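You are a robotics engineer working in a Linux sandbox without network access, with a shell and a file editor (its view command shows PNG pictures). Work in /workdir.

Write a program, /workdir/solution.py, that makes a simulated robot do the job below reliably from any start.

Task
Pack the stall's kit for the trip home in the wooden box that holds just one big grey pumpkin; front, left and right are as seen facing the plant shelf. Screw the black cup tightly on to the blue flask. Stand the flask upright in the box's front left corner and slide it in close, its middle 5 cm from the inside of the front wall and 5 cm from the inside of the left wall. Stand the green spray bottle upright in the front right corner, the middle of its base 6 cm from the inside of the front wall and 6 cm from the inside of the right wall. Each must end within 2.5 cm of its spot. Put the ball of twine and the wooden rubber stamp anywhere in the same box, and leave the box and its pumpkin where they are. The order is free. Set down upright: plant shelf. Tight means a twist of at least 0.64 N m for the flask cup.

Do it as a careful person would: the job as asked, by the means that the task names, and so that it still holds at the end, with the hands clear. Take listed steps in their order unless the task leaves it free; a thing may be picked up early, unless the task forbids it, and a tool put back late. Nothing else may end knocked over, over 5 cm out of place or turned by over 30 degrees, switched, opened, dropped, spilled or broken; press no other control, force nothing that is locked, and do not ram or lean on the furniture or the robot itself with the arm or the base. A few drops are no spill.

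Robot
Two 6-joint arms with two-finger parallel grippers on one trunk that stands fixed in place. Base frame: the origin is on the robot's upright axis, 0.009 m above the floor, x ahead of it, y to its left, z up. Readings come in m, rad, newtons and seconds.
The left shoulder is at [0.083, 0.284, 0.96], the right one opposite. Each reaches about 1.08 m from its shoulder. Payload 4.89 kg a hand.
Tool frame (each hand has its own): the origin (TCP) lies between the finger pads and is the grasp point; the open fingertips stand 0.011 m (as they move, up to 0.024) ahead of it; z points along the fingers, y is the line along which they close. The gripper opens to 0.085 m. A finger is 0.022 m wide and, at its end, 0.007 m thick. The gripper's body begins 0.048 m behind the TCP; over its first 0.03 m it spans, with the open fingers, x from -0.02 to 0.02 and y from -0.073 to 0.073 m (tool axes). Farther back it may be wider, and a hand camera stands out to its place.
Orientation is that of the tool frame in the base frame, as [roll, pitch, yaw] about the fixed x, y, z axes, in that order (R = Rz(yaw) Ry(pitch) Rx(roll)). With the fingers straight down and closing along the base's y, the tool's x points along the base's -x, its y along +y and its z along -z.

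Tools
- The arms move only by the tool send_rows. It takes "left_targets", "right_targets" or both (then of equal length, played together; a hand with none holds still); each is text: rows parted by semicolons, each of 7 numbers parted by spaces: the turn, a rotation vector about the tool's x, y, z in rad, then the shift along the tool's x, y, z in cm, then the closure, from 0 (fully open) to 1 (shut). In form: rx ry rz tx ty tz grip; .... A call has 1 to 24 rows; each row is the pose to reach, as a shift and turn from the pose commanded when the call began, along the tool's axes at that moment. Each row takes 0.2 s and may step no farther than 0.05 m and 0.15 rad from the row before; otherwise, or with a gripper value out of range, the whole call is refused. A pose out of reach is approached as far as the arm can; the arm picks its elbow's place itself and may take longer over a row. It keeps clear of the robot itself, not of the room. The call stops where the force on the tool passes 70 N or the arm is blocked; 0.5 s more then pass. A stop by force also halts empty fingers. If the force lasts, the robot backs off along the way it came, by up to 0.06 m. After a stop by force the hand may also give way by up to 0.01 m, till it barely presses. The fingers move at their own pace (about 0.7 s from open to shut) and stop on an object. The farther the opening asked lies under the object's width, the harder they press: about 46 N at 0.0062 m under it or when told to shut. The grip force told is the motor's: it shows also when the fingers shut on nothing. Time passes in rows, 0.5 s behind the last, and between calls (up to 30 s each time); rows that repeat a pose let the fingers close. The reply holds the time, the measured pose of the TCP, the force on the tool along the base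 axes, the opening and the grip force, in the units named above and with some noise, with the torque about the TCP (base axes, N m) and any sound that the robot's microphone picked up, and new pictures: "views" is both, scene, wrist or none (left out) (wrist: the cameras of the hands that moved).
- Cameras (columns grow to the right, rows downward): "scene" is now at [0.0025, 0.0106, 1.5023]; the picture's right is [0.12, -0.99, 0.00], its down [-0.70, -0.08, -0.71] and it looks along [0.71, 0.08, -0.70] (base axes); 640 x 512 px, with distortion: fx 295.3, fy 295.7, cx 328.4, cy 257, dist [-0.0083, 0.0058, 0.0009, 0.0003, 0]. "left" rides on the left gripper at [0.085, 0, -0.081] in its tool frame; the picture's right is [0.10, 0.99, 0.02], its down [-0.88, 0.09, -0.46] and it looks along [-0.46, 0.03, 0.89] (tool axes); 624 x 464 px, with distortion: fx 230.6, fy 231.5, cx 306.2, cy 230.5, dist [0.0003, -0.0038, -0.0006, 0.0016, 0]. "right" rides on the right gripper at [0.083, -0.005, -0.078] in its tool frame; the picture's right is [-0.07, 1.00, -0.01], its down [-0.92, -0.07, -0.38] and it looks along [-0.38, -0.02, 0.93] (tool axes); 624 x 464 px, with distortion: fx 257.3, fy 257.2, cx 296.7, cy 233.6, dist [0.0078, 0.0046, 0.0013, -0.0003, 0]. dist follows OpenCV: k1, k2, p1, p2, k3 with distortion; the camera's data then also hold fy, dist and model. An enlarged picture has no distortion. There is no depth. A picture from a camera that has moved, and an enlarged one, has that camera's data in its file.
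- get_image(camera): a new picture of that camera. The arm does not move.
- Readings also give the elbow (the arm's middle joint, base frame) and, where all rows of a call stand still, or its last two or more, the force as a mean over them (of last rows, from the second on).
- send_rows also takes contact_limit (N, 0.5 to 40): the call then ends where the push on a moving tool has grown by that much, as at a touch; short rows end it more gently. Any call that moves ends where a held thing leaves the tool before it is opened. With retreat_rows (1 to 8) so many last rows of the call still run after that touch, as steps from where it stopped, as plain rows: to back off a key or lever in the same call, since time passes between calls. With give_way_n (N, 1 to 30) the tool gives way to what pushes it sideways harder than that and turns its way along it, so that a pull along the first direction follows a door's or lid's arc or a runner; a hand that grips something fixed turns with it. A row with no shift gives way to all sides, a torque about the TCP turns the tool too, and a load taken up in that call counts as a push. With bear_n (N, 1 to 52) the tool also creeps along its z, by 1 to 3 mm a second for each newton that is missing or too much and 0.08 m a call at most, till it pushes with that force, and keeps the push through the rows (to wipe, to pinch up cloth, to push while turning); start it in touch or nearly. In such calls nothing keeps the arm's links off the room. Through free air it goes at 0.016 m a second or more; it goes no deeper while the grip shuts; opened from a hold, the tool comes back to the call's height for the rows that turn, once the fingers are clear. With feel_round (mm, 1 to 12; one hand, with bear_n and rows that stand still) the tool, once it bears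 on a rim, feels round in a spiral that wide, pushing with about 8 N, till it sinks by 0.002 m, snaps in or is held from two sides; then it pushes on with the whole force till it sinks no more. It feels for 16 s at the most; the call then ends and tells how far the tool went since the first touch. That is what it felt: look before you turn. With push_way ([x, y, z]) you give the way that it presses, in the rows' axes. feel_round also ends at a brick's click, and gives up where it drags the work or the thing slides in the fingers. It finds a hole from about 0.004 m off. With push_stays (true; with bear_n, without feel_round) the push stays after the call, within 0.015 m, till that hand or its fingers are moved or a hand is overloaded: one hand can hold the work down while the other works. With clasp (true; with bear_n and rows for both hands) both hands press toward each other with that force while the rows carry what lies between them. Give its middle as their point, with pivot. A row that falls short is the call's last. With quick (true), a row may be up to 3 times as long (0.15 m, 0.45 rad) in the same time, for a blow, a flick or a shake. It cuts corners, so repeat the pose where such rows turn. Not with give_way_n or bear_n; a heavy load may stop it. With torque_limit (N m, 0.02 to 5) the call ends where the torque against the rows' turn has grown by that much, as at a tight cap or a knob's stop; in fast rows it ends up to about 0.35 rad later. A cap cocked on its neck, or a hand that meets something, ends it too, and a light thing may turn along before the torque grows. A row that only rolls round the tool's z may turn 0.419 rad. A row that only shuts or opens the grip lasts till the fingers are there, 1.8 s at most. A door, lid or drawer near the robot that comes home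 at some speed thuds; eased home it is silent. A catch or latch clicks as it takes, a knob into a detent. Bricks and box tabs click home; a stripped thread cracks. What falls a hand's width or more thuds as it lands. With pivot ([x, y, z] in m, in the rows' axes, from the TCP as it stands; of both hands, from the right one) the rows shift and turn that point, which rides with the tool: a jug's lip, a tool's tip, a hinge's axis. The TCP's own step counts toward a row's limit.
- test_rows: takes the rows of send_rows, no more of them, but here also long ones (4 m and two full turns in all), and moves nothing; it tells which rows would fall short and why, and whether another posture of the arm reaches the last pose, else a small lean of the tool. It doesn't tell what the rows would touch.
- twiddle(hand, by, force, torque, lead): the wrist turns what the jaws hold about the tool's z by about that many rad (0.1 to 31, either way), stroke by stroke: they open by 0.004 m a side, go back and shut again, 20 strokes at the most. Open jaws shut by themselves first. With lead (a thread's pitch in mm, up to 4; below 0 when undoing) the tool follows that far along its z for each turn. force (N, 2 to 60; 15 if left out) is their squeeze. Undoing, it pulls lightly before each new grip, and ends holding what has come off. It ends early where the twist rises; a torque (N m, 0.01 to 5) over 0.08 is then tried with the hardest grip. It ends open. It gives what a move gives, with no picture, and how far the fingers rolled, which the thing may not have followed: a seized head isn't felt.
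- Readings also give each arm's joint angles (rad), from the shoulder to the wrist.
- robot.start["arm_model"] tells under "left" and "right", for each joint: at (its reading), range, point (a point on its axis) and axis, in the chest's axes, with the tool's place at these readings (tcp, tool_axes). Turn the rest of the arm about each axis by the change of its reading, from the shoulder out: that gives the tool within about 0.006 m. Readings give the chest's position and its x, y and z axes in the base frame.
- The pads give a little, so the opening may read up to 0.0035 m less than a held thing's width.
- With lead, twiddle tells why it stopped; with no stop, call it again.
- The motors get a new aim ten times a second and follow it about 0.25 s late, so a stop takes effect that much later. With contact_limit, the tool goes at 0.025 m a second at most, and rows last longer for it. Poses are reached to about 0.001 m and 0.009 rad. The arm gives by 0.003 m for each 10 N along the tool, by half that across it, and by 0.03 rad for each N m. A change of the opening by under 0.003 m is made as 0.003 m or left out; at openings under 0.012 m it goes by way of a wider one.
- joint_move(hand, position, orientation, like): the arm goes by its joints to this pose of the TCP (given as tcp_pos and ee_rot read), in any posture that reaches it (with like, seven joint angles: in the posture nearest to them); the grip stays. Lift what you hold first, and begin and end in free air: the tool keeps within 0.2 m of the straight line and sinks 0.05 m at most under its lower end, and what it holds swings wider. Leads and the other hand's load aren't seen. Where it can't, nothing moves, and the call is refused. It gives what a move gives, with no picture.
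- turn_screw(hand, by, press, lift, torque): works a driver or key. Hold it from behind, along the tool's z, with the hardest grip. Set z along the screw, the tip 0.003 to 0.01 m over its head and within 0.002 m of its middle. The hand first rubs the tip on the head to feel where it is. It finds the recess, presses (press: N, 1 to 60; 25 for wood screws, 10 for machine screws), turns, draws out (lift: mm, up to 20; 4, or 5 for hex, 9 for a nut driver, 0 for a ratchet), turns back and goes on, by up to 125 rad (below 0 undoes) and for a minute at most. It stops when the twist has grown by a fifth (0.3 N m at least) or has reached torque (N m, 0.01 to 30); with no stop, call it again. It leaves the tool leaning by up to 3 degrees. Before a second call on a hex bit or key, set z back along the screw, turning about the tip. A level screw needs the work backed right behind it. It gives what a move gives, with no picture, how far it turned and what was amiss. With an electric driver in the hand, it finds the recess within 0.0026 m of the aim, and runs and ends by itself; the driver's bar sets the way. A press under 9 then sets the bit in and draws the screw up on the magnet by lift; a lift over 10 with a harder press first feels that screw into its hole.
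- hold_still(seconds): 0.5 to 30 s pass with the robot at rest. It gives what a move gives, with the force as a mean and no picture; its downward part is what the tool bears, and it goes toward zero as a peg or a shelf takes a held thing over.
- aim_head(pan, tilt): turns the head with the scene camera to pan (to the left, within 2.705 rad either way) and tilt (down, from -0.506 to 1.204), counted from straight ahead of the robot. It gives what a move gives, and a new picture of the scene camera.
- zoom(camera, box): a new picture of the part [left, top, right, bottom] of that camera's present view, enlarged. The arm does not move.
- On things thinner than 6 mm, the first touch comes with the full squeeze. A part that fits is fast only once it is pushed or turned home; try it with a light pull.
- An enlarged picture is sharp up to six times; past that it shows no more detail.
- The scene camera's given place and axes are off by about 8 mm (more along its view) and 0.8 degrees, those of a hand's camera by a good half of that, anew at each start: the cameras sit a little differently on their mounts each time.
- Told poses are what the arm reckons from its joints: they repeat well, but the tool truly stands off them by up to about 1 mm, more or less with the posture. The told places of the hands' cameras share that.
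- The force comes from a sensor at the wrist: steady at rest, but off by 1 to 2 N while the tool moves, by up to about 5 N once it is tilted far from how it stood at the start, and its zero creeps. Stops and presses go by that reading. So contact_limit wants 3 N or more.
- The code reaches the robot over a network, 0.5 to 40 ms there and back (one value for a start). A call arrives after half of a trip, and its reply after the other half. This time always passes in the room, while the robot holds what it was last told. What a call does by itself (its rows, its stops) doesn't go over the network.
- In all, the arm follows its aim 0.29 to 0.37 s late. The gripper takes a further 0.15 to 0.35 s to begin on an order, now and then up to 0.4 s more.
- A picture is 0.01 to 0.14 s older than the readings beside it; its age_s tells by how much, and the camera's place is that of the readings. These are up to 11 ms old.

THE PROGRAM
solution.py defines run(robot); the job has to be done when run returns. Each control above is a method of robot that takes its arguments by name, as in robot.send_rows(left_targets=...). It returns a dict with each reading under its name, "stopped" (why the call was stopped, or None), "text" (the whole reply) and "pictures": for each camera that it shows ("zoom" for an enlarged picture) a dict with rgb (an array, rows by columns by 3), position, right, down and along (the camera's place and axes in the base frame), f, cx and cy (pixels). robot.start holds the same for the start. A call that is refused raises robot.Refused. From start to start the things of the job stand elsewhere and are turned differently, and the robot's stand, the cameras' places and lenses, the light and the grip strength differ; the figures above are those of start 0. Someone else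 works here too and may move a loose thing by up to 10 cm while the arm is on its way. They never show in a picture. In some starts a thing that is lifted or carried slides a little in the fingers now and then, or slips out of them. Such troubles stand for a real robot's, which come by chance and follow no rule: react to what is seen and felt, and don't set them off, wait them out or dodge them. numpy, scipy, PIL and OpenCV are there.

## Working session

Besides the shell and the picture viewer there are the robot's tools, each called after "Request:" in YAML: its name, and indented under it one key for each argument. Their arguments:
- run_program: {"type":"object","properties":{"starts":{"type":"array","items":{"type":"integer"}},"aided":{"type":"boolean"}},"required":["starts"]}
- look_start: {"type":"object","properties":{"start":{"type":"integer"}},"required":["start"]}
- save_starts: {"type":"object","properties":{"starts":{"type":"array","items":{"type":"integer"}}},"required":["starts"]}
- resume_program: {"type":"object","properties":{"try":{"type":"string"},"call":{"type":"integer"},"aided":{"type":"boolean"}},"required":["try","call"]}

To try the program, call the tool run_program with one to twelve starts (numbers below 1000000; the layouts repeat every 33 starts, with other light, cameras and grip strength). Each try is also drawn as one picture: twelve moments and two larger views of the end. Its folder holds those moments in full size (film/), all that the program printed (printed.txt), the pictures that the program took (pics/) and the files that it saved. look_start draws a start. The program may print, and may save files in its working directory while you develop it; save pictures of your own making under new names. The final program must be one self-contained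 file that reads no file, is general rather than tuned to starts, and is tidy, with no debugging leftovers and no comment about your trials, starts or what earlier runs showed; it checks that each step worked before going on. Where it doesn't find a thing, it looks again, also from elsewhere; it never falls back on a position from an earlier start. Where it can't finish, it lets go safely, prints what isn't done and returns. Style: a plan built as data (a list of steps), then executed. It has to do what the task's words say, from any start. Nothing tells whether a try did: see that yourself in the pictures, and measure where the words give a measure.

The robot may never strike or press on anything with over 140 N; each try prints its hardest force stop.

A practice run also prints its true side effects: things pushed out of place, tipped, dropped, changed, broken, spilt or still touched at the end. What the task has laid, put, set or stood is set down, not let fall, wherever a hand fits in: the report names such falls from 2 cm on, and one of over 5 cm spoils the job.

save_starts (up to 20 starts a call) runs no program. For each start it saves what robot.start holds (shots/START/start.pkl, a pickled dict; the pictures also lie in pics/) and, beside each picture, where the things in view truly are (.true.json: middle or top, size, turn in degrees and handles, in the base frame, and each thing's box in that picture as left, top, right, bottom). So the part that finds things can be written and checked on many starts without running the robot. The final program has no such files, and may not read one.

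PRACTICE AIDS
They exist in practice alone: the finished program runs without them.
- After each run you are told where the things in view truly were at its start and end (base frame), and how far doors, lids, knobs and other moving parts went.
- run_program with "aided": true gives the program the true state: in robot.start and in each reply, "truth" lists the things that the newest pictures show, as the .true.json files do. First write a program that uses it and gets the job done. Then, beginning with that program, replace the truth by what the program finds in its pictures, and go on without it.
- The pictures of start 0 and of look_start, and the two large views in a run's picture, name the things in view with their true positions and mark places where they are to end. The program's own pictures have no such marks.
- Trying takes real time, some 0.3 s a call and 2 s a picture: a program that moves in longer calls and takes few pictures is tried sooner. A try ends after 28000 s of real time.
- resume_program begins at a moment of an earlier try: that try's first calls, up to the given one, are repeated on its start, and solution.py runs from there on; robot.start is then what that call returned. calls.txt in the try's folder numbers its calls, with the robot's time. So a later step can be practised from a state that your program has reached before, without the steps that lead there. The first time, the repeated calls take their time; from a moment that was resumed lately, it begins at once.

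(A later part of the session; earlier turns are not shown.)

```bash
cd /workdir/dev && cat src/30_stereo.py src/40_room.py src/50_find.py
```

```text
def pair_points(first, second):
    """Surface points and their colours, by stereo between two pictures taken side by side."""
    base = second.position - first.position
    axes = camera_axes(base, first.facing)
    span, focal, size, shifts = np.linalg.norm(base), 330.0, 720, 128
    middle = first.rays(np.array(first.clear.shape[::-1]) * [0.5, 0.42]) @ axes
    centre = size / 2 - focal * middle[:2] / middle[2] + [shifts, 0]
    K = np.array([[focal, 0, centre[0]], [0, focal, centre[1]], [0, 0, 1]])
    shape = (size + shifts, size)
    images = [view.warp(view.rgb, axes, K, shape, cv2.INTER_CUBIC) for view in (first, second)]
    masks = [cv2.erode(view.warp(view.clear, axes, K, shape, cv2.INTER_NEAREST), np.ones((7, 7)))
             for view in (first, second)]
    matcher = cv2.StereoSGBM_create(0, shifts, 5, P1=300, P2=1800, disp12MaxDiff=1, preFilterCap=31,
                                    uniquenessRatio=8, speckleWindowSize=40, speckleRange=1,
                                    mode=cv2.STEREO_SGBM_MODE_HH4)
    disparity = matcher.compute(*images) / 16.0
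    v, u = np.nonzero((disparity > focal * span / 2.0) & (masks[0] > 0))
    keep = masks[1][v, np.maximum(u - disparity[v, u].astype(int), 0)] > 0
    v, u = v[keep], u[keep]
    local = np.column_stack([u - centre[0], v - centre[1], np.full(len(u), focal)])
    return first.position + (local * (span / disparity[v, u])[:, None]) @ axes.T, images[0][v, u]


@dataclass
class Look:
    """Pictures and the coloured surface points that they show."""
    views: list
    points: np.ndarray
    colours: np.ndarray

    @classmethod
    def from_triangle(cls, views):
        """Keeps the points on whose depth two stereo pairs of three pictures agree."""
        first = views[0]
        points, colours = pair_points(first, views[1])
        pixels, depths = first.project(pair_points(first, views[2])[0])
        other = np.zeros(first.clear.shape)
        u, v = np.clip(np.rint(pixels).astype(int), 0, np.array(other.shape[::-1]) - 1).T
        other[v, u] = depths
        second_depth, seen = first.sample(other, points)
        depth = first.project(points)[1]
        keep = seen & (np.abs(second_depth - depth) < 0.02 * depth)
        stretch = (1 + second_depth[keep] / depth[keep]) / 2
        points = first.position + (points[keep] - first.position) * stretch[:, None]
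        return cls(views, points.astype(np.float32), colours[keep])

    @classmethod
    def joined(cls, looks):
        return cls([view for look in looks for view in look.views],
                   np.concatenate([look.points for look in looks]),
                   np.concatenate([look.colours for look in looks]))


def ramp(value, zero, one):
    return np.clip((value - zero) / (one - zero), 0.0, 1.0)


def likeness(colour, rgb, white):
    """How well each pixel matches a named colour, from 0 to 1; white is the camera's colour cast."""
    balanced = (rgb.reshape(1, -1, 3) / (255.0 * white)).astype(np.float32)
    hue, sat, val = cv2.cvtColor(balanced, cv2.COLOR_RGB2HSV)[0].T
    if colour == "blue":
        match = ramp(np.abs(hue - 220), 45, 25) * ramp(sat, 0.22, 0.45) * ramp(val, 0.05, 0.12)
    elif colour == "green":
        match = ramp(np.abs(hue - 122), 55, 35) * ramp(sat, 0.15, 0.35) * ramp(val, 0.05, 0.12)
    elif colour == "black":
        match = ramp(val, 0.55, 0.25) * ramp(sat * val, 0.17, 0.07)
    elif colour == "white":
        match = ramp(val, 0.3, 0.55) * ramp(sat, 0.24, 0.1)
    else:
        match = ramp(np.abs(hue - 38), 45, 30) * ramp(sat, 0.06, 0.14) * ramp(sat, 0.72, 0.6)
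    return match.reshape(rgb.shape[:-1])


# ---------------------------------------------------------------- the room

CELL = 0.005
MAP_ORIGIN = np.array([0.15, -0.95])
MAP_SHAPE = (260, 400)
BOX_LENGTH, BOX_WIDTH, BOX_DEPTH = 0.483, 0.311, 0.125
BOX_END_WALL, BOX_SIDE_WALL = 0.016, 0.01


def cells(xy):
    index = np.clip(np.rint((xy[..., :2] - MAP_ORIGIN) / CELL).astype(int), 0, np.array(MAP_SHAPE) - 1)
    return index[..., 0], index[..., 1]


CELL_PLACES = MAP_ORIGIN + CELL * np.stack(np.indices(MAP_SHAPE), -1)


def top_heights(points):
    """The highest well-supported point over each map cell; -1 where there is none."""
    points = points[(points[:, 2] > 0.4) & (points[:, 2] < 1.3)]
    index = (*cells(points), ((points[:, 2] - 0.4) / (2 * CELL)).astype(int))
    filled = np.zeros((*MAP_SHAPE, 91), np.float32)
    filled[index] = 1
    points = points[ndimage.uniform_filter(filled, (5, 5, 3))[index] * 75 > 6.5]
    tops = np.full(MAP_SHAPE, -1.0, np.float32)
    np.maximum.at(tops, cells(points), points[:, 2])
    tops[[0, -1]] = tops[:, [0, -1]] = -1.0
    return tops


def flat_levels(points):
    """Heights at which many points lie, the most common first."""
    counts, edges = np.histogram(points[:, 2], np.arange(0.45, 1.1, 0.002))
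    counts = ndimage.gaussian_filter1d(counts.astype(float), 2)
    peaks = np.nonzero((counts == ndimage.maximum_filter1d(counts, 15)) & (counts > 0.1 * counts.max()))[0]
    return [float(np.median(points[np.abs(points[:, 2] - edges[k]) < 0.01, 2]))
            for k in peaks[np.argsort(-counts[peaks])]]


@dataclass(frozen=True)
class Box:
    """The box, by the middle of its front wall's inside foot; x runs to the back, y to the left."""
    origin: np.ndarray
    yaw: float
    width: float

    def local(self, xy):
        return (xy[..., :2] - self.origin[:2]) @ about_z(self.yaw)[:2, :2]

    def spot(self, back, left):
        return self.origin + about_z(self.yaw) @ [back, left, 0.0]

    def inset(self, xy):
        """How far a place lies inside the nearest wall."""
        back, left = np.moveaxis(self.local(xy), -1, 0)
        return np.minimum(np.minimum(back, BOX_LENGTH - back), self.width / 2 - np.abs(left))


def find_box(points):
    """The box whose floor is bare but for one big thing: a rim round a mostly flat, low bottom."""
    tops = top_heights(points)[::2, ::2]
    offsets = 2 * CELL * (np.stack(np.indices((111, 111)), -1) - 55)
    best, best_score = None, 1.0
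    for level in flat_levels(points)[:3]:
        bottom = (np.abs(tops - level) < 0.015).astype(np.float32)
        rim = (np.abs(cv2.dilate(tops, np.ones((2, 2))) - level - BOX_DEPTH) < 0.03).astype(np.float32)
        for yaw in np.radians(np.arange(-30, 31, 2)):
            inset = Box(np.zeros(3), yaw, BOX_WIDTH).inset(offsets)
            score = sum(cv2.filter2D(image, -1, mask / mask.sum(), borderType=cv2.BORDER_CONSTANT)
                        for image, mask in ((bottom, inset > 0.01), (rim, np.abs(inset + 0.005) < 0.006)))
            i, j = np.unravel_index(score.argmax(), score.shape)
            if score[i, j] > best_score:
                best, best_score = Box(np.append(CELL_PLACES[2 * i, 2 * j], level), yaw, BOX_WIDTH), score[i, j]
    return best and fit_walls(best, points)


def fit_walls(box, points):
    """Fits the box's front and side walls to the points on their faces."""
    inset, height = box.inset(points), points[:, 2] - box.origin[2]
    floor = np.median(points[(inset > 0.03) & (np.abs(height) < 0.015), 2])
    walls = points[(inset < 0.02) & (inset > -0.03) & (height > 0.02) & (height < BOX_DEPTH + 0.01)]
    walls = walls[box.local(walls)[:, 0] < 0.7 * BOX_LENGTH]
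    walls = walls[np.unique(np.rint(walls / 0.003), axis=0, return_index=True)[1]]
    on_rim = walls[:, 2] - floor > BOX_DEPTH - 0.008

    def misses(values):
        back, left = Box(np.array([*values[:2], floor]), *values[2:]).local(walls).T
        front = np.abs(back + BOX_END_WALL / 2) - np.where(on_rim, 0.0, BOX_END_WALL / 2)
        side = np.abs(left) - values[3] / 2 - np.where(on_rim, BOX_SIDE_WALL / 2, 0.0)
        return np.where(np.abs(front) < np.abs(side), front, side)

    values = least_squares(misses, [*box.origin[:2], box.yaw, box.width], loss="soft_l1", f_scale=0.004).x
    return Box(np.array([*values[:2], floor]), *values[2:])


class Room:
    """What is known of the work place: table, box, a map of heights, and where the things are."""

    def __init__(self, points):
        levels = flat_levels(points)
        if not levels:
            raise Mishap("the table was not seen")
        self.table = levels[0]
        self.heights = np.full(MAP_SHAPE, -1.0, np.float32)
        self.on_table = np.zeros(MAP_SHAPE, bool)
        self.box = None
        self.things = {}
        self.absorb(points)

    def absorb(self, points):
        """Raises the map to what was seen, and lowers it where bare ground has come into view."""
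        tops = top_heights(points[points[:, 2] < self.table + 0.38])
        bare = np.abs(tops - self.ground(CELL_PLACES)) < 0.012
        self.heights = np.where(bare, tops, np.maximum(self.heights, tops))
        for thing in self.things.values():
            self.note(thing)
        level = cv2.morphologyEx((np.abs(self.heights - self.table) < 0.012).astype(np.uint8),
                                 cv2.MORPH_CLOSE, np.ones((3, 3)))
        patches, count = ndimage.label(cv2.morphologyEx(level, cv2.MORPH_OPEN, np.ones((7, 7))))
        if count:
            largest = patches == np.bincount(patches.ravel())[1:].argmax() + 1
            outline = cv2.boxPoints(cv2.minAreaRect(cv2.findNonZero(largest.astype(np.uint8))))
            top = cv2.fillConvexPoly(np.zeros(MAP_SHAPE, np.uint8), outline.astype(np.int32), 1)
            self.on_table = cv2.dilate(top, np.ones((13, 13))) > 0

    def ground(self, xy):
        """The height of the table or of the box's floor at these places; NaN elsewhere."""
        height = np.where(self.on_table[cells(xy)], self.table, np.nan)
        if self.box is not None:
            inset = self.box.inset(xy)
            height = np.where(inset > 0.008, self.box.origin[2], np.where(inset > -0.04, np.nan, height))
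        return height

    def footprint(self, thing, margin):
        """The map cells under the thing and within a margin round it."""
        corners = cv2.convexHull(np.column_stack(cells(thing.surface(0.01))[::-1]).astype(np.int32))
        outside = cv2.fillConvexPoly(np.ones(MAP_SHAPE, np.uint8), corners, 0)
        return cv2.distanceTransform(outside, cv2.DIST_L2, 5) * CELL <= margin

    def note(self, thing):
        """Keeps the thing's place; the map holds only what is not known as a thing."""
        self.things[thing.kind.name] = thing
        ground = self.ground(CELL_PLACES)
        under = self.footprint(thing, 0.016) & np.isfinite(ground)
        self.heights[under] = ground[under]

    def obstacles(self, without=None):
        """Heights of all that stands about, but for the thing of that name; nowhere below the table."""
        inset = self.box.inset(CELL_PLACES)
        floor = self.box.origin[2]
        heights = np.maximum(self.heights, np.where(inset > 0, floor, self.table))
        heights[(inset > 0) & (inset < 0.012)] = floor
        heights[(inset <= 0) & (inset > -BOX_END_WALL)] = floor + BOX_DEPTH
        for name, thing in self.things.items():
            if name != without:
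                points = thing.surface(0.004)
                np.maximum.at(heights, cells(points), points[:, 2])
        return cv2.morphologyEx(heights, cv2.MORPH_CLOSE, np.ones((5, 5)))

    def table_spots(self, radius):
        """Places on the table, well in from its edges, that were seen to be bare that far round."""
        inset = ndimage.distance_transform_edt(self.on_table) * CELL - 0.03
        bare = ndimage.uniform_filter(1.0 * (np.abs(self.heights - self.table) < 0.007), int(2 * radius / CELL))
        good = (inset > radius + 0.025) & (bare > 0.6)
        places = CELL_PLACES[::5, ::5][good[::5, ::5]]
        return np.column_stack([places, np.full(len(places), self.table)])

    def search_places(self):
        """Places to look at so as to see the whole box and the table."""
        grid = CELL_PLACES[25::44, ::44][self.on_table[25::44, ::44]]
        return [self.box.spot(0.1, 0.0), self.box.spot(0.3, 0.0), *(np.append(xy, self.table) for xy in grid)]


# ---------------------------------------------------------------- finding the things

def outline(thing, view):
    """For each coloured part: its colour, points on its open outline and their normals in the picture."""
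    parts, hulls = thing.kind.parts, []
    for part in parts:
        points = thing.place(part.points())
        pixels = np.clip(view.project(points)[0], -3000, 3000).astype(np.float32)
        order = cv2.convexHull(pixels, returnPoints=False).ravel()
        hulls.append((points[order], pixels[order]))
    for index, (part, (points, pixels)) in enumerate(zip(parts, hulls)):
        if part.colour is None:
            continue
        covers = [hulls[k][1] for k, other in enumerate(parts)
                  if k > index or (k < index and other.colour == part.colour)]
        loop = np.vstack([points, points[:1]])
        run = np.append(0, np.cumsum(np.linalg.norm(np.diff(loop, axis=0), axis=1)))
        marks = np.arange(0, run[-1], 0.004)
        samples = np.column_stack([np.interp(marks, run, loop[:, k]) for k in range(3)])
        along = (np.roll(pixels, -1, 0) - pixels)[np.searchsorted(run, marks, "right") - 1]
        free = np.array([all(cv2.pointPolygonTest(cover, tuple(pixel), True) < -1 for cover in covers)
                         for pixel in view.project(samples)[0]], bool)
        free &= view.sample(view.clear, samples)[1]
        if free.sum() > 5:
            yield part.colour, samples[free], unit(along[free, ::-1] * [1, -1])


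def nearest_edges(view, match, points, normals, reach):
    """Where the colour ends, looking along each normal, and how sharply it does so."""
    pixels, depth = view.project(points)
    span = int(np.clip(reach * view.K[0, 0] / np.median(depth), 3, 40))
    steps = np.arange(-span - 2, span + 2.1, 0.5)
    grid = (pixels[:, None] + steps[:, None] * normals[:, None]).astype(np.float32)
    inside, colour = (cv2.remap(image, grid, None, cv2.INTER_LINEAR, borderMode=cv2.BORDER_REPLICATE)
                      for image in (match, view.rgb))
    drop = np.clip(inside[:, :-8] - inside[:, 8:], 0, 0.6)
    change = np.linalg.norm(colour[:, 2:-6].astype(float) - colour[:, 6:-2], axis=2)
    best = (drop * change).argmax(1)
    return pixels + steps[4:-4][best, None] * normals, drop[np.arange(len(best)), best]


def fit_outline(thing, views, white, free="xy", reach=0.016):
    """Moves the thing till its outline lies on the colours' edges. Also gives the share that fits.

    free names what may change: x, y, z, the turn about the upright (t) and the scale (s).
    """
    slots = ["xyzts".index(letter) for letter in free]
    colours = {part.colour for part in thing.kind.parts} - {None}
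    matches = [{colour: likeness(colour, view.rgb, white) for colour in colours} for view in views]

    def moved(values):
        change = np.zeros(5)
        change[slots] = values
        return replace(thing, foot=thing.foot + change[:3], scale=thing.scale + 10 * change[4],
                       axes=about_z(20 * change[3]) @ thing.axes)

    def misses(values):
        trial = moved(values)
        parts = [0.05 * values]
        for view, local, normals, edges in found:
            pixels, depth = view.project(trial.place(local))
            parts.append(np.sum((pixels - edges) * normals, 1) * depth / view.K[0, 0])
        return np.concatenate(parts)

    for search in (reach, reach, reach / 2, 0.004, 0.003):
        found, total = [], 0
        for view, match in zip(views, matches):
            for colour, points, normals in outline(thing, view):
                edges, drop = nearest_edges(view, match[colour], points, normals, search)
                local = (points - thing.foot) @ thing.axes / thing.scale
                found.append((view, local[drop > 0.2], normals[drop > 0.2], edges[drop > 0.2]))
                total += len(points)
        if sum(len(entry[1]) for entry in found) < 12 * len(views):
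            return thing, 0.0
        result = least_squares(misses, np.zeros(len(slots)), loss="cauchy", f_scale=search / 4, x_scale=0.01)
        thing = moved(result.x)
    return thing, np.sum(np.abs(result.fun[len(slots):]) < 0.0022) / total


def heaps(points, spread):
    """Places over which the points heap up, the densest first."""
    covered = np.zeros(MAP_SHAPE, np.float32)
    covered[cells(points)] = 1
    density = cv2.GaussianBlur(covered, (0, 0), spread / CELL)
    peaks = (density == ndimage.maximum_filter(density, 9)) & (density > 0.12)
    return CELL_PLACES[peaks][np.argsort(-density[peaks])]


def distances(points, xy):
    return np.linalg.norm(points[..., :2] - xy[:2], axis=-1)


def long_way(offsets):
    """The direction, as an angle, in which the offsets spread the most."""
    x, y = np.linalg.eigh(offsets[:, :2].T @ offsets[:, :2])[1][:, 1]
    return np.arctan2(y, x)


class Finder:
    """Finds things in one look. Its points have their height over the ground in place of z."""

    def __init__(self, room, look, white):
        self.room, self.views, self.white = room, look.views, white
        points = look.points - UP * room.ground(look.points)[:, None]
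        keep = np.nonzero((points[:, 2] > -0.02) & (points[:, 2] < 0.3))[0]
        voxels = np.rint(points[keep] / 0.002).astype(np.int64) @ [1, 1 << 12, 1 << 24]
        keep = keep[np.unique(voxels, return_index=True)[1]]
        self.points, self.colours = points[keep], look.colours[keep]

    def coloured(self, colour, low, high):
        layer = (self.points[:, 2] > low) & (self.points[:, 2] < high)
        if not layer.any():
            return self.points[layer]
        return self.points[layer][likeness(colour, self.colours[layer], self.white) > 0.5]

    def standing(self, kind, xy, yaw=0.0, scale=1.0):
        return Thing(kind, np.append(xy[:2], self.room.ground(xy)), about_z(yaw), scale)

    def fit(self, guess, free="xy"):
        views = self.views if len(self.views) <= 3 else self.views[::3]
        views = sorted(views, key=lambda view: distances(view.position, guess.foot))[:4]
        return fit_outline(guess, views, self.white, free)

    def guesses(self, kind, colour, low, high):
        """The thing where it was, and stood wherever its colour reaches from low toward high."""
        last = self.room.things.get(kind.name)
        if last is not None and np.isfinite(self.room.ground(last.foot)):
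            yield self.standing(kind, last.foot, last.yaw)
        points = self.coloured(colour, low, high)
        for xy in heaps(points, 0.022)[:6]:
            near = points[distances(points, xy) < 0.055]
            if len(near) >= 60 and np.percentile(near[:, 2], 97) > (low + high) / 2:
                middle = np.percentile(near, [3, 97], axis=0).mean(0)
                if np.isfinite(self.room.ground(middle)):
                    yield self.standing(kind, middle, long_way(near - near.mean(0)))

    def cups(self):
        for guess in self.guesses(CUP, "black", 0.025, 0.08):
            cup, share = self.fit(guess)
            yield cup, share / 0.4

    def flasks(self):
        for guess in self.guesses(FLASK, "blue", 0.1, 0.24):
            for kind in (FLASK, SHUT_FLASK):
                flask, share = self.fit(replace(guess, kind=kind))
                yield flask, share / 0.3

    def bottles(self):
        for guess in self.guesses(SPRAY, "green", 0.04, 0.17):
            head = self.points[(distances(self.points, guess.foot) < 0.07)
                               & (np.abs(self.points[:, 2] - 0.215) < 0.018)]
            yaw = long_way(head - head.mean(0)) if len(head) > 150 else guess.yaw
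            for nozzle in (yaw, yaw + np.pi):
                bottle, share = self.fit(replace(guess, axes=about_z(nozzle)), "xyt")
                yield bottle, share / 0.42

    def blur(self, xy):
        """How far the points may be off at this place."""
        return max(0.004, 0.02 * min(np.linalg.norm(view.position - [*xy, self.room.table]) for view in self.views))

    def cover(self, points, radius):
        """The share of a disc of that radius over which there are points."""
        return min(1.0, len(set(zip(*cells(points)))) * CELL ** 2 / (np.pi * radius ** 2))

    def balls(self):
        """Domes of the twine's size that rest on the ground: tan ones, and any where the twine was."""
        tan, raised = self.coloured("tan", 0.025, 0.09), self.points[self.points[:, 2] > 0.025]
        seeds = [(xy, tan) for xy in heaps(tan[tan[:, 2] > 0.045], 0.014)[:12]]
        if TWINE.name in self.room.things:
            seeds.append((self.room.things[TWINE.name].foot[:2], raised[raised[:, 2] < 0.09]))
        for xy, points in seeds:
            near = points[distances(points, xy) < 0.045]
            if len(near) < 100:
                continue

            def misses(ball, points=near):
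                return np.linalg.norm((points - ball[:3]) / [1, 1, 0.96], axis=1) - ball[3]

            ball = least_squares(lambda b: np.append(misses(b), [3 * (b[2] - 0.96 * b[3])] * 8),
                                 [*xy, 0.034, 0.036], loss="soft_l1", f_scale=0.0015, x_scale=0.01).x
            fitting = near[np.abs(misses(ball)) < self.blur(xy)]
            around = np.sum((distances(raised, ball) < ball[3] + 0.01) & (raised[:, 2] < 0.11))
            if 0.029 < ball[3] < 0.0425 and abs(ball[2] - 0.96 * ball[3]) < 0.009:
                yield (self.standing(TWINE, ball, scale=ball[3] / 0.036),
                       self.cover(fitting, ball[3]) * len(fitting) / max(around, len(near)) / 0.55)

    def stamps(self):
        """Small tan knobs as high as the stamp's, with nothing but a low block close round them."""
        tan = self.coloured("tan", 0.045, 0.095)
        for xy in heaps(tan, 0.008)[:25]:
            near = tan[distances(tan, xy) < 0.022]
            if len(near) < 40 or not 0.066 < np.percentile(near[:, 2], 92) < 0.09:
                continue
            knob = least_squares(lambda k: np.linalg.norm(near - k, axis=1) - 0.0155, [*xy, 0.062],
                                 loss="soft_l1", f_scale=0.002, x_scale=0.01,
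                                 bounds=([*(xy - 0.012), 0.057], [*(xy + 0.012), 0.067])).x
            away, height = distances(self.points, knob), self.points[:, 2]
            stray = np.sum((away > 0.018 + self.blur(xy) / 2) & (away < 0.042) & (height > 0.032) & (height < 0.1))
            block = self.points[(away < 0.036) & (np.abs(height - 0.017) < 0.007)]
            yield (self.standing(STAMP, knob, long_way(block - knob)),
                   self.cover(near, 0.0155) * self.cover(block, 0.01) * (len(near) / (len(near) + stray)) ** 2 / 0.45)

    def find(self, name):
        """The thing of that name, or None. A score of 1 passes; nearness to its last place adds to it."""
        search = {CUP.name: self.cups, FLASK.name: self.flasks, SPRAY.name: self.bottles,
                  TWINE.name: self.balls, STAMP.name: self.stamps}[name]
        last = self.room.things.get(name)
        best, best_score = None, 1.0
        for thing, score in search():
            trace("candidate", thing, score)
            if last is not None:
                score *= np.interp(distances(thing.middle, last.middle), (0.015, 0.05, 0.3), (1.4, 1.1, 0.9))
            if score > best_score and np.isfinite(thing.foot[2]):
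                best, best_score = thing, score
        return best


def slide_between(before, thing, after, expected):
    """How far a held thing hangs lower than expected, by its look when it was gripped and now."""
    points = thing.surface(0.004)
    near = np.linalg.norm(points - thing.grip_point, axis=1) < 0.07
    colours, seen = before.sample(before.rgb, points[near])
    slides = np.arange(-0.004, 0.05, 0.002)
    now = after.sample(after.rgb, expected.surface(0.004)[near][seen] - slides[:, None, None] * UP)[0]
    change = np.log((now + 12.0) / (colours[seen] + 12.0))
    return slides[np.abs(change - np.median(change, axis=1, keepdims=True)).mean((1, 2)).argmin()]
```

```bash
cd /workdir/dev && cat src/60_arm.py src/70_plan.py; cat wrap.py
```

```text
# ---------------------------------------------------------------- the arms
# A stance is five numbers: the TCP's place, the hand's heading, and its lean toward that heading.

JAW = 0.085
UPPER_ARM, FOREARM, WRIST_OFFSET, WRIST_LINK, HAND_LENGTH = 0.425, 0.392, 0.134, 0.1, 0.242
ROWS_PER_CALL = 24


def stance_at(place, heading, lean):
    return np.stack(np.broadcast_arrays(*np.moveaxis(place, -1, 0), heading, lean), -1)


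def hand_axes(stance):
    heading, lean = stance[..., 3], stance[..., 4]
    y = np.stack([-np.sin(heading), np.cos(heading), np.zeros_like(heading)], -1)
    z = np.stack([np.sin(lean) * np.cos(heading), np.sin(lean) * np.sin(heading), -np.cos(lean)], -1)
    return np.stack([np.cross(y, z), y, z], -1)


def shifted(stance, offset):
    return stance_at(stance[..., :3] + offset, stance[..., 3], stance[..., 4])


def backed(stance, distance):
    return shifted(stance, -distance * hand_axes(stance)[..., 2])


def hand_balls(opening):
    """Balls (x, y, z, radius) in the tool frame that cover the gripper, its camera and the last joint."""
    balls = [(0.085, 0, -0.08, 0.03), (0.06, 0, -0.115, 0.026), (0, 0, -0.075, 0.027),
             (0, 0, -0.11, 0.042), (0, 0, -0.15, 0.042), (0, 0, -0.19, 0.044),
             (0, 0, -HAND_LENGTH, 0.052), (0, 0, -0.275, 0.045)]
    for side in (-1, 1):
        balls += [(0, side * (opening / 2 + 0.002), 0.002, 0.011),
                  (0, side * (opening / 2 + 0.006), -0.016, 0.014),
                  (0, side * (opening / 2 + 0.011), -0.04, 0.02),
                  (0, side * 0.048, -0.065, 0.025), (0, side * 0.03, -0.095, 0.028)]
    return np.array(balls)


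class Arm:
    """One arm with its gripper and camera. Both arms share one record of the latest readings."""

    def __init__(self, robot, side, readings):
        self.robot, self.side, self.readings = robot, side, readings
        self.sign = 1 if side == "left" else -1
        self.base = np.add(readings["chest position"], readings["arm_model"][side]["point"][0])
        self.rest = np.array([0.42, 0.62 * self.sign, 1.2, 0.5 * self.sign, 0.0])
        self.closure = 0.0
        self.mount = np.zeros(6)
        self.white = np.ones(3)

    def read(self, name):
        return np.array(self.readings[f"{self.side}_{name}"], float)

    @property
    def opening(self):
        return float(self.read("gripper_width"))

    @property
    def axes(self):
        return Rotation.from_euler("xyz", self.read("ee_rot")).as_matrix()

    @property
    def stance(self):
        place, (_, y, z) = self.read("tcp_pos"), self.axes.T
        swing = self.swing(place - HAND_LENGTH * z)
        heading = swing + (np.arctan2(-y[0], y[1]) - swing + np.pi) % (2 * np.pi) - np.pi
        return stance_at(place, heading, np.arctan2(z @ about_z(heading)[:, 0], -z[2]))

    def swing(self, wrist):
        """The direction of the arm's plane when the wrist is there."""
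        x, y = np.moveaxis(wrist - self.base, -1, 0)[:2]
        return np.arctan2(y, x) + self.sign * np.arcsin(WRIST_OFFSET / np.maximum(np.hypot(x, y), 0.14))

    def body(self, stance, opening):
        """Centres and radii of balls that cover hand and forearm, and the slack to the arm's limits."""
        axes, balls = hand_axes(stance), hand_balls(opening)
        wrist = stance[..., :3] - HAND_LENGTH * axes[..., 2]
        swing = self.swing(wrist)
        across = np.stack([-np.sin(swing), np.cos(swing), np.zeros_like(swing)], -1)
        link = np.cross(axes[..., 2], across)
        inner = wrist - WRIST_LINK * unit(link)
        outer = inner + self.sign * WRIST_OFFSET * across
        span, toward = np.linalg.norm(outer - self.base, axis=-1), unit(outer - self.base)
        out = ((span ** 2 + UPPER_ARM ** 2 - FOREARM ** 2) / (2 * span))[..., None]
        rise = np.sqrt(np.maximum(UPPER_ARM ** 2 - out ** 2, 0))
        elbow = self.base + out * toward + rise * np.cross(toward, across)
        joints = [((wrist + inner) / 2, 0.045), (inner, 0.054), (1.35 * inner - 0.35 * wrist, 0.045),
                  ((inner + outer) / 2, 0.045), (outer, 0.064)]
        joints += [(outer + share * (elbow - outer), 0.052) for share in (0.17, 0.34, 0.5, 0.67, 0.84)]
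        joints += [(elbow, 0.085)]
        centres = np.concatenate([stance[..., None, :3] + balls[:, :3] @ np.swapaxes(axes, -1, -2),
                                  np.stack([centre for centre, _ in joints], -2)], -2)
        slack = np.min([0.805 - span, span - 0.22, distances(wrist, np.zeros(2)) - 0.26,
                        0.2 * (2.85 - np.abs(stance[..., 3] - swing)),
                        0.2 * (np.linalg.norm(link, axis=-1) - 0.5)], axis=0)
        return centres, np.append(balls[:, 3], [radius for _, radius in joints]), slack

    def call(self, control, **arguments):
        try:
            reply = getattr(self.robot, control)(**arguments)
        except self.robot.Refused as refusal:
            raise Mishap(f"the {self.side} arm refused: {refusal}") from refusal
        self.readings.update(reply)
        return reply

    def send(self, rows, **options):
        """Sends rows of turn and shift. Tells whether a limit of force or torque ended them."""
        text = "; ".join(" ".join(f"{value:.5f}" for value in (*row, self.closure)) for row in rows)
        stopped = self.call("send_rows", **{f"{self.side}_targets": text}, **options)["stopped"]
        if stopped and "asked" not in stopped:
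            raise Mishap(stopped)
        return bool(stopped)

    def follow(self, *stances, step=0.042, settle=0, **options):
        """Moves through the stances, by step in each row. Tells whether a touch ended the move."""
        path = [self.stance]
        for stance in stances:
            change = stance - path[-1]
            length = max(np.linalg.norm(change[:3]), 0.34 * np.linalg.norm(change[3:]))
            path += list(np.linspace(path[-1], stance, int(length / step) + 2)[1:])
        path = np.array(path[1:] + path[-1:] * settle)
        for rows in np.array_split(path, -(-len(path) // ROWS_PER_CALL)):
            turns = Rotation.from_matrix(self.axes.T @ hand_axes(rows)).as_rotvec()
            shifts = 100 * (rows[:, :3] - self.read("tcp_pos")) @ self.axes
            if self.send(np.hstack([turns, shifts]), **options):
                return True
            miss = self.stance - rows[-1]
            if np.linalg.norm(miss[:3]) > 0.015 or np.linalg.norm(miss[3:]) > 0.08:
                raise Mishap(f"the {self.side} arm fell short")
        return False

    def grip(self, opening, **options):
        self.closure = 1 - opening / JAW
        self.send(np.zeros((2, 6)), **options)

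    def view(self, stance):
        """Goes to the stance, comes to rest and takes a picture."""
        self.follow(stance, settle=4, views="wrist")
        return View(self.readings["pictures"][self.side], self.mount, self.read("tcp_pos"), self.axes,
                    self.opening)

    def triangle(self, stance, span):
        """Three pictures from round the stance, span apart."""
        x, y, _ = hand_axes(stance).T
        upward = -x if stance[4] > 0.1 else x
        return [self.view(shifted(stance, span * offset)) for offset in (-y / 2, y / 2, 0.87 * upward)]


# ---------------------------------------------------------------- planning

HEADINGS = np.radians(np.arange(-210, 211, 15))
LEANS = np.radians([0, -15, 15, -30, 30, -45, 45])
STANDOFF = 0.085
TRAVEL_HEIGHT = 0.32
NO_GO = 100.0
VOXEL = 2 * CELL


def opening_for(thing):
    return min(JAW, thing.grip_width + 0.036)


@dataclass(frozen=True)
class Transfer:
    """One hand takes a thing in one stance and sets it down in another, coming down by drop."""
    arm: Arm
    thing: Thing
    pick: np.ndarray
    put: np.ndarray
    drop: float
    cost: float

    def carried(self, stance):
        """The thing as it hangs in the hand in that stance."""
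        turn = hand_axes(stance) @ hand_axes(self.pick).T
        return replace(self.thing, foot=stance[:3] + turn @ (self.thing.foot - self.pick[:3]),
                       axes=turn @ self.thing.axes)


class Planner:
    """Chooses stances and ways by how far they keep the arm from the room and from its own limits."""

    def __init__(self, room, without=None):
        self.room = room
        heights = room.obstacles(without).reshape(MAP_SHAPE[0] // 2, 2, -1, 2).max((1, 3))
        self.origin = np.append(MAP_ORIGIN + CELL / 2, room.table - 0.05)
        levels = self.origin[2] + VOXEL * np.arange(80)
        squares = np.clip(levels - heights[..., None], 0, 0.12).astype(np.float32) ** 2
        bowl = -(VOXEL * np.arange(-12, 13)) ** 2
        for shape in ((-1, 1, 1), (1, -1, 1)):
            squares = ndimage.grey_erosion(squares, structure=bowl.reshape(shape))
        self.field = np.sqrt(squares)

    def mind(self, arm):
        """Counts that arm, as it stands, as part of the room."""
        offsets = np.stack(np.indices((25, 25, 25)), -1).reshape(-1, 3) - 12
        for centre, radius in zip(*arm.body(arm.stance, arm.opening)[:2]):
            index = np.rint((centre - self.origin) / VOXEL).astype(int) + offsets
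            index = np.clip(index, 0, np.array(self.field.shape) - 2)
            gaps = np.linalg.norm(self.origin + VOXEL * index - centre, axis=1) - radius
            np.minimum.at(self.field, tuple(index.T), gaps)
        return self

    def clearance(self, points):
        index = np.moveaxis((points - self.origin) / VOXEL, -1, 0)
        return ndimage.map_coordinates(self.field, index, order=1, mode="nearest")

    def strain(self, arm, stance, opening, load=None, margin=0.035):
        """A cost for each stance: nothing when it is roomy, over NO_GO when it can't be taken."""
        centres, radii, slack = arm.body(stance, opening)
        gaps = self.clearance(centres) - radii
        cost = np.sum(ramp(gaps, margin, 0) ** 2, -1) + 2 * ramp(slack, 0.03, 0) ** 2
        least = np.minimum(gaps.min(-1) - 0.005, slack)
        if load is not None:
            gap = self.clearance(stance[..., None, :3] + load @ np.swapaxes(hand_axes(stance), -1, -2)).min(-1)
            cost += 6 * ramp(gap, margin, 0) ** 2
            least = np.minimum(least, gap - 0.008)
        return cost + NO_GO * (least < 0) * (1 - 20 * least)

    def reaching(self, arm, stance, opening, rise):
        """The cost of coming into each stance along the fingers and of rising straight up from it."""
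        return (self.strain(arm, stance, opening) + self.strain(arm, backed(stance, STANDOFF), opening + 0.02)
                + self.strain(arm, shifted(stance, rise * UP), opening, margin=0.01) + 2 * stance[..., 4] ** 2)

    def standing_costs(self, arm, thing, spots, rise, leans):
        """Stances that hold the thing upright on the spots, and their costs, by lean, heading and spot."""
        stances = stance_at(spots + UP * thing.scale * thing.kind.grip_height,
                            HEADINGS[:, None], leans[:, None, None])
        return stances, self.reaching(arm, stances, opening_for(thing), rise)

    def leans(self, thing):
        return LEANS[:5] if thing.kind.flat_sided else LEANS

    def transfer(self, arm, thing, spots, drop, extra=0.0, leans=None):
        """The best way for this arm to stand the thing on one of the spots; extra is by heading and spot."""
        leans = self.leans(thing) if leans is None else leans
        headings = thing.yaw + np.pi * np.arange(-2, 3) if thing.kind.flat_sided else HEADINGS
        picks = stance_at(thing.grip_point, headings, leans[:, None])
        puts, put_costs = self.standing_costs(arm, thing, spots, drop, leans)
        costs = (self.reaching(arm, picks, opening_for(thing), 0.06)[:, :, None, None]
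                 + 0.25 * np.abs(headings[:, None] - HEADINGS)[:, :, None]
                 + 0.1 * np.abs(headings - arm.swing(thing.foot))[:, None, None]
                 + (put_costs + extra)[:, None])
        lean, first, second, spot = np.unravel_index(costs.argmin(), costs.shape)
        return Transfer(arm, thing, picks[lean, first], puts[lean, second, spot], drop, costs.min())

    def onward_costs(self, arm, thing, spots, goals, drop):
        """By heading and spot: what it costs the arm to take the thing on from there to a goal."""
        leans = self.leans(thing)
        last = self.standing_costs(arm, thing, goals, drop, leans)[1].min((1, 2))
        costs = (self.standing_costs(arm, thing, spots, 0.06, leans)[1] + last[:, None, None]).min(0)
        alike = (np.abs(np.sin(HEADINGS[:, None] - HEADINGS)) < 0.01) | (not thing.kind.flat_sided)
        return np.where(alike[:, :, None], costs, np.inf).min(1)

    def crowding(self, thing, spots):
        """A cost for each spot by how near the thing would stand to others there."""
        edge = turned(None, (0.04, thing.kind.radius)).points(16)
        gap = self.clearance(spots[:, None] + np.vstack([edge, edge * [0.5, 0.5, 1]])).min(1)
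        return 4 * ramp(gap, 0.035, 0.015) + NO_GO * (gap < 0.015)

    def side_holds(self, arm, spots):
        """For a flask on each spot: the best stance that holds it from the side, and its cost."""
        bearing = np.arctan2(*(spots - arm.base).T[1::-1])
        options = np.array(list(itertools.product((0.15, 0.17), np.radians(np.arange(-50, 31, 10)),
                                                  np.radians((80, 72)))))
        height, turn, lean = options.T[:, :, None]
        stances = stance_at(spots + height[..., None] * UP, bearing + turn, lean)
        stances = backed(stances, 0.016 * np.cos(lean)[..., None])
        costs = sum(self.strain(arm, backed(stances, back), JAW) for back in (0, 0.06, 0.12))
        costs += 0.5 * np.abs(turn + 0.15) + 3 * np.cos(lean) + 10 * (height - 0.15)
        return stances[costs.argmin(0), np.arange(len(spots))], costs.min(0)

    def twisting(self, arm, spots):
        """For a flask on each spot: the cost of rolling this hand about over its cup."""
        headings = arm.swing(spots) + np.linspace(-2.6, 2.6, 12)[:, None]
        stances = stance_at(spots + UP * SHUT_FLASK.grip_height, headings, 0.0)
        return self.reaching(arm, stances, JAW, 0.1).max(0)

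    def viewpoint(self, arm, place, tried):
        """A stance high up, unlike those tried, from which the hand's camera sees the place; and its cost."""
        heading, lean, aim = (grid.ravel() for grid in
                              np.meshgrid(HEADINGS, (-0.2, 0.0, 0.2, 0.4, 0.6), (0.05, 0.2, 0.35)))
        x, _, z = np.moveaxis(hand_axes(stance_at(place, heading, lean)), -1, 0)
        ray = np.cos(aim)[:, None] * z - np.sin(aim)[:, None] * x
        near = place - 0.085 * x + 0.08 * z
        distance = (near[:, 2] - self.room.table - TRAVEL_HEIGHT - 0.01) / ray[:, 2]
        stances = stance_at(near - distance[:, None] * ray, heading, lean)
        costs = sum(self.strain(arm, shifted(stances, side * 0.035 * x), JAW + 0.04) for side in (-1, 1))
        costs += 6 * (lean + aim - 0.38) ** 2 + 0.15 * np.abs(heading - arm.stance[3]) + lean ** 2
        sight = place - np.linspace(0.07, 0.3, 12)[:, None, None] * ray
        costs += 2 * ramp(self.clearance(sight).min(0), 0.04, 0.0)
        for stance in tried:
            costs += 4 * ramp(np.abs(heading - stance[3]), 1.5, 0.0)
        return stances[costs.argmin()], costs.min()

    def route(self, arm, start, goal, opening, load=None):
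        """Stances that lead from start to goal: high up with an empty hand, low with a load."""
        shares = np.linspace(0, 1, 16, endpoint=False)[:, None] + 1 / 32

        def costs(vias):
            ends = [np.broadcast_to(end, (len(vias), 1, 5)) for end in (start, goal)]
            corners = np.concatenate([ends[0], vias, ends[1]], 1)
            legs = np.diff(corners, axis=1)
            path = corners[:, :-1, None] + shares * legs[:, :, None]
            flat = np.linalg.norm(legs * [1, 1, 0, 0.12, 0.25], axis=-1)
            height = path[..., 2] - self.room.table
            level = 4 * ramp(height, TRAVEL_HEIGHT, 0.24) if load is None else 2 * np.maximum(height, 0)
            strain = self.strain(arm, path, opening, load, margin=0.045)
            total = (1 + 4 * strain.mean(-1)) * (np.hypot(flat, legs[..., 2]) + 0.01) + level.mean(-1) * flat
            return total.sum(1), strain.max((1, 2))

        def arch(first, second, pull):
            vias = np.array([start, (start + goal) / 2, goal])
            vias[:, 2] = np.maximum(vias[:, 2], self.room.table + np.array([first, max(first, second), second]))
            vias[:, :2] += pull * unit(arm.base[:2] - vias[:, :2])
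            return vias

        heights = (0.0, 0.16, 0.24, 0.33, 0.39, 0.46)
        trials = np.array([arch(*shape) for shape in itertools.product(heights, heights, (0.0, 0.05, 0.1))])
        chance = np.random.default_rng(0)
        for spread in (0.1, 0.1, 0.07, 0.05, 0.04, 0.03, 0.02, 0.015, 0.01, 0.0):
            total, worst = costs(trials)
            best, worst = trials[total.argmin()], worst[total.argmin()]
            jumps = chance.normal(0, spread, (90, 3, 5)) * [1, 1, 0.7, 3, 1.5 * (load is None)]
            trials = np.concatenate([[best], best + jumps * (chance.random((90, 3, 1)) < 0.6)])
        at_ends = self.strain(arm, np.array([start, goal]), opening, load, margin=0.045).max()
        if worst >= max(NO_GO, 1.1 * at_ends):
            raise Mishap(f"no clear way for the {arm.side} arm")
        return [*best, goal]


# ================================================================ DEV WRAPPER (not part of the final program)
import pickle as _pk, time as _tm, traceback as _tb
np.set_printoptions(precision=3, suppress=True, linewidth=200)
_NM = {'flask': 'vacuum flask', 'cup': 'flask cup', 'spray bottle': 'plant mister', 'ball of twine': 'twine ball', 'rubber stamp': 'rubber stamp'}
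class _D: T = {}; states = {}; n = 0; log = []; f = None; robot = None; time = 0; aided = False; last = {}; packer = None
def _truth(d):
    for t in d.get('truth') or []:
        _D.aided = True
        k = t['name'] + ('_top' if 'top' in t else '')
        if k in _NM.values() and k in _D.T and np.linalg.norm(np.subtract(t['centre'], _D.T[k]['centre'])) > .004:
            _w(f"   TRUE {k} {_D.T[k]['centre']} -> {t['centre']} tilt {t['tilt']} yaw {t['yaw']}")
        _D.T[k] = t
def _w(s):
    if _D.f: _D.f.write(s + '\n'); _D.f.flush()
def _fmt(a):
    if isinstance(a, Thing):
        s = f"<{a.kind.name}{'+cup' if a.kind is SHUT_FLASK else ''}{'' if a.upright else ' LYING'} {a.foot} s{a.scale:.2f}"
        t = _D.T.get(_NM[a.kind.name])
        if t:
            c = np.array(t['centre'][:2]); y = np.radians(t['yaw'])
            if a.kind is SPRAY and a.upright: c = c + .0075 * np.array([np.cos(y), np.sin(y)]); s += f" dyaw {(np.degrees(a.yaw - y) + 90) % 180 - 90:.0f}"
            s += f" err {np.round(1e3 * (a.middle[:2] - c), 1)}"
        return s + '>'
    if isinstance(a, Transfer): return f"{a.arm.side} {a.thing.kind.name} pick {a.pick} put {a.put} cost {a.cost:.1f}"
    if isinstance(a, Room):
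        s = f"table {a.table:.4f} box {a.box.origin} {np.degrees(a.box.yaw):.1f} {a.box.width:.3f} {list(a.things)}"
        bt = _D.T.get('left wooden box_top')
        if bt:
            y = np.radians(bt['yaw'] + 90); s += f" boxerr {np.round(1e3 * (a.box.origin - bt['top'] - about_z(y) @ [-.24, 0, 0]), 1)} {np.degrees(a.box.yaw - y):.1f}"
        return s
    if isinstance(a, (float, np.floating)): return f"{a:.3f}"
    if isinstance(a, str) and '\n' in a: return ' | '.join(l for l in a.split('\n') if not l.startswith(('chest', 'head', 'time', 'right_')) and 'joint' not in l and 'elbow' not in l)
    return str(a)
def trace(*a):
    if a[0] == 'candidate' and a[2] < .6: return
    _w(f"{'    ' if a[0] == 'candidate' else f'[{_D.n} {_D.time:.0f}s] '}" + ' '.join(_fmt(x) for x in a))
    if a[0] in ('step', 'mark', 'look', 'transfer') and _D.packer and getattr(_D.robot, 'replay', 0) is not True:
        p = _D.packer
        st = dict(table=p.room.table, heights=p.room.heights.astype(np.float16), on_table=p.room.on_table, box=vars(p.room.box),
                  things=[([k for k, v in globals().items() if v is t.kind][0], t.foot, t.axes, t.scale) for t in p.room.things.values()],
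                  arms=[(x.mount, x.white, x.closure) for x in p.arms])
        _D.states[_D.n] = st
    if a[0] in ('twiddle', 'twist', 'down') and _D.aided:
        _D.proxy.get_image(camera='scene')
        _w('   ' + ' '.join(f"{k}: {_D.T[k]['centre']} yaw {_D.T[k]['yaw']} tilt {_D.T[k]['tilt']};" for k in (('flask cup', 'vacuum flask') if a[0] != 'down' else [_NM[_D.packer.carrying.thing.kind.name]])))
class _Proxy:
    def __init__(s, r): s._r = r; s.start = r.start; s.Refused = r.Refused
    def __getattr__(s, k):
        def f(**kw):
            d = getattr(s._r, k)(**kw); _D.n += 1; _D.time = d.get('time', _D.time); _truth(d)
            _D.log.append((k, kw, _strip(d)))
            x = [l for l in d['text'].split('\n') if 'heard' in l or 'reach' in l or 'short' in l]
            if x or (d.get('stopped') and 'asked' not in d['stopped']): _w(f"   !! [{_D.n}] {d.get('stopped')} {x}")
            return d
        return f
def _strip(d): return {**d, 'pictures': {c: {k: v for k, v in p.items() if k != 'rgb'} for c, p in (d.get('pictures') or {}).items()}}
_init = Packer.__init__
def _init2(self, robot): _init(self, robot); _D.packer = self
Packer.__init__ = _init2
def _restore(p, st):
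    r = p.room = Room.__new__(Room); r.table = st['table']; r.heights = st['heights'].astype(np.float32); r.on_table = st['on_table']; r.box = Box(**st['box'])
    r.things = {globals()[k].name: Thing(globals()[k], *v) for k, *v in st['things']}
    for x, v in zip(p.arms, st['arms']): x.mount, x.white, x.closure = v
_run = run
def run(robot):
    _D.f = open('dbg.txt', 'w'); _D.robot = robot; _truth(robot.start); _D.log.append(('start', {}, _strip(robot.start))); t0 = _tm.process_time()
    _D.proxy = _Proxy(robot)
    try: globals().get('_experiment', _run)(_D.proxy)
    except Exception: _w(_tb.format_exc()); print('CRASH')
    finally:
        _w(f'END calls {_D.n} time {_D.time:.0f} cpu {_tm.process_time() - t0:.0f}')
        if getattr(robot, 'replay', 0) is not True: _pk.dump(_D.log, open('log.pkl', 'wb')); _pk.dump(_D.states, open('states.pkl', 'wb'))
```

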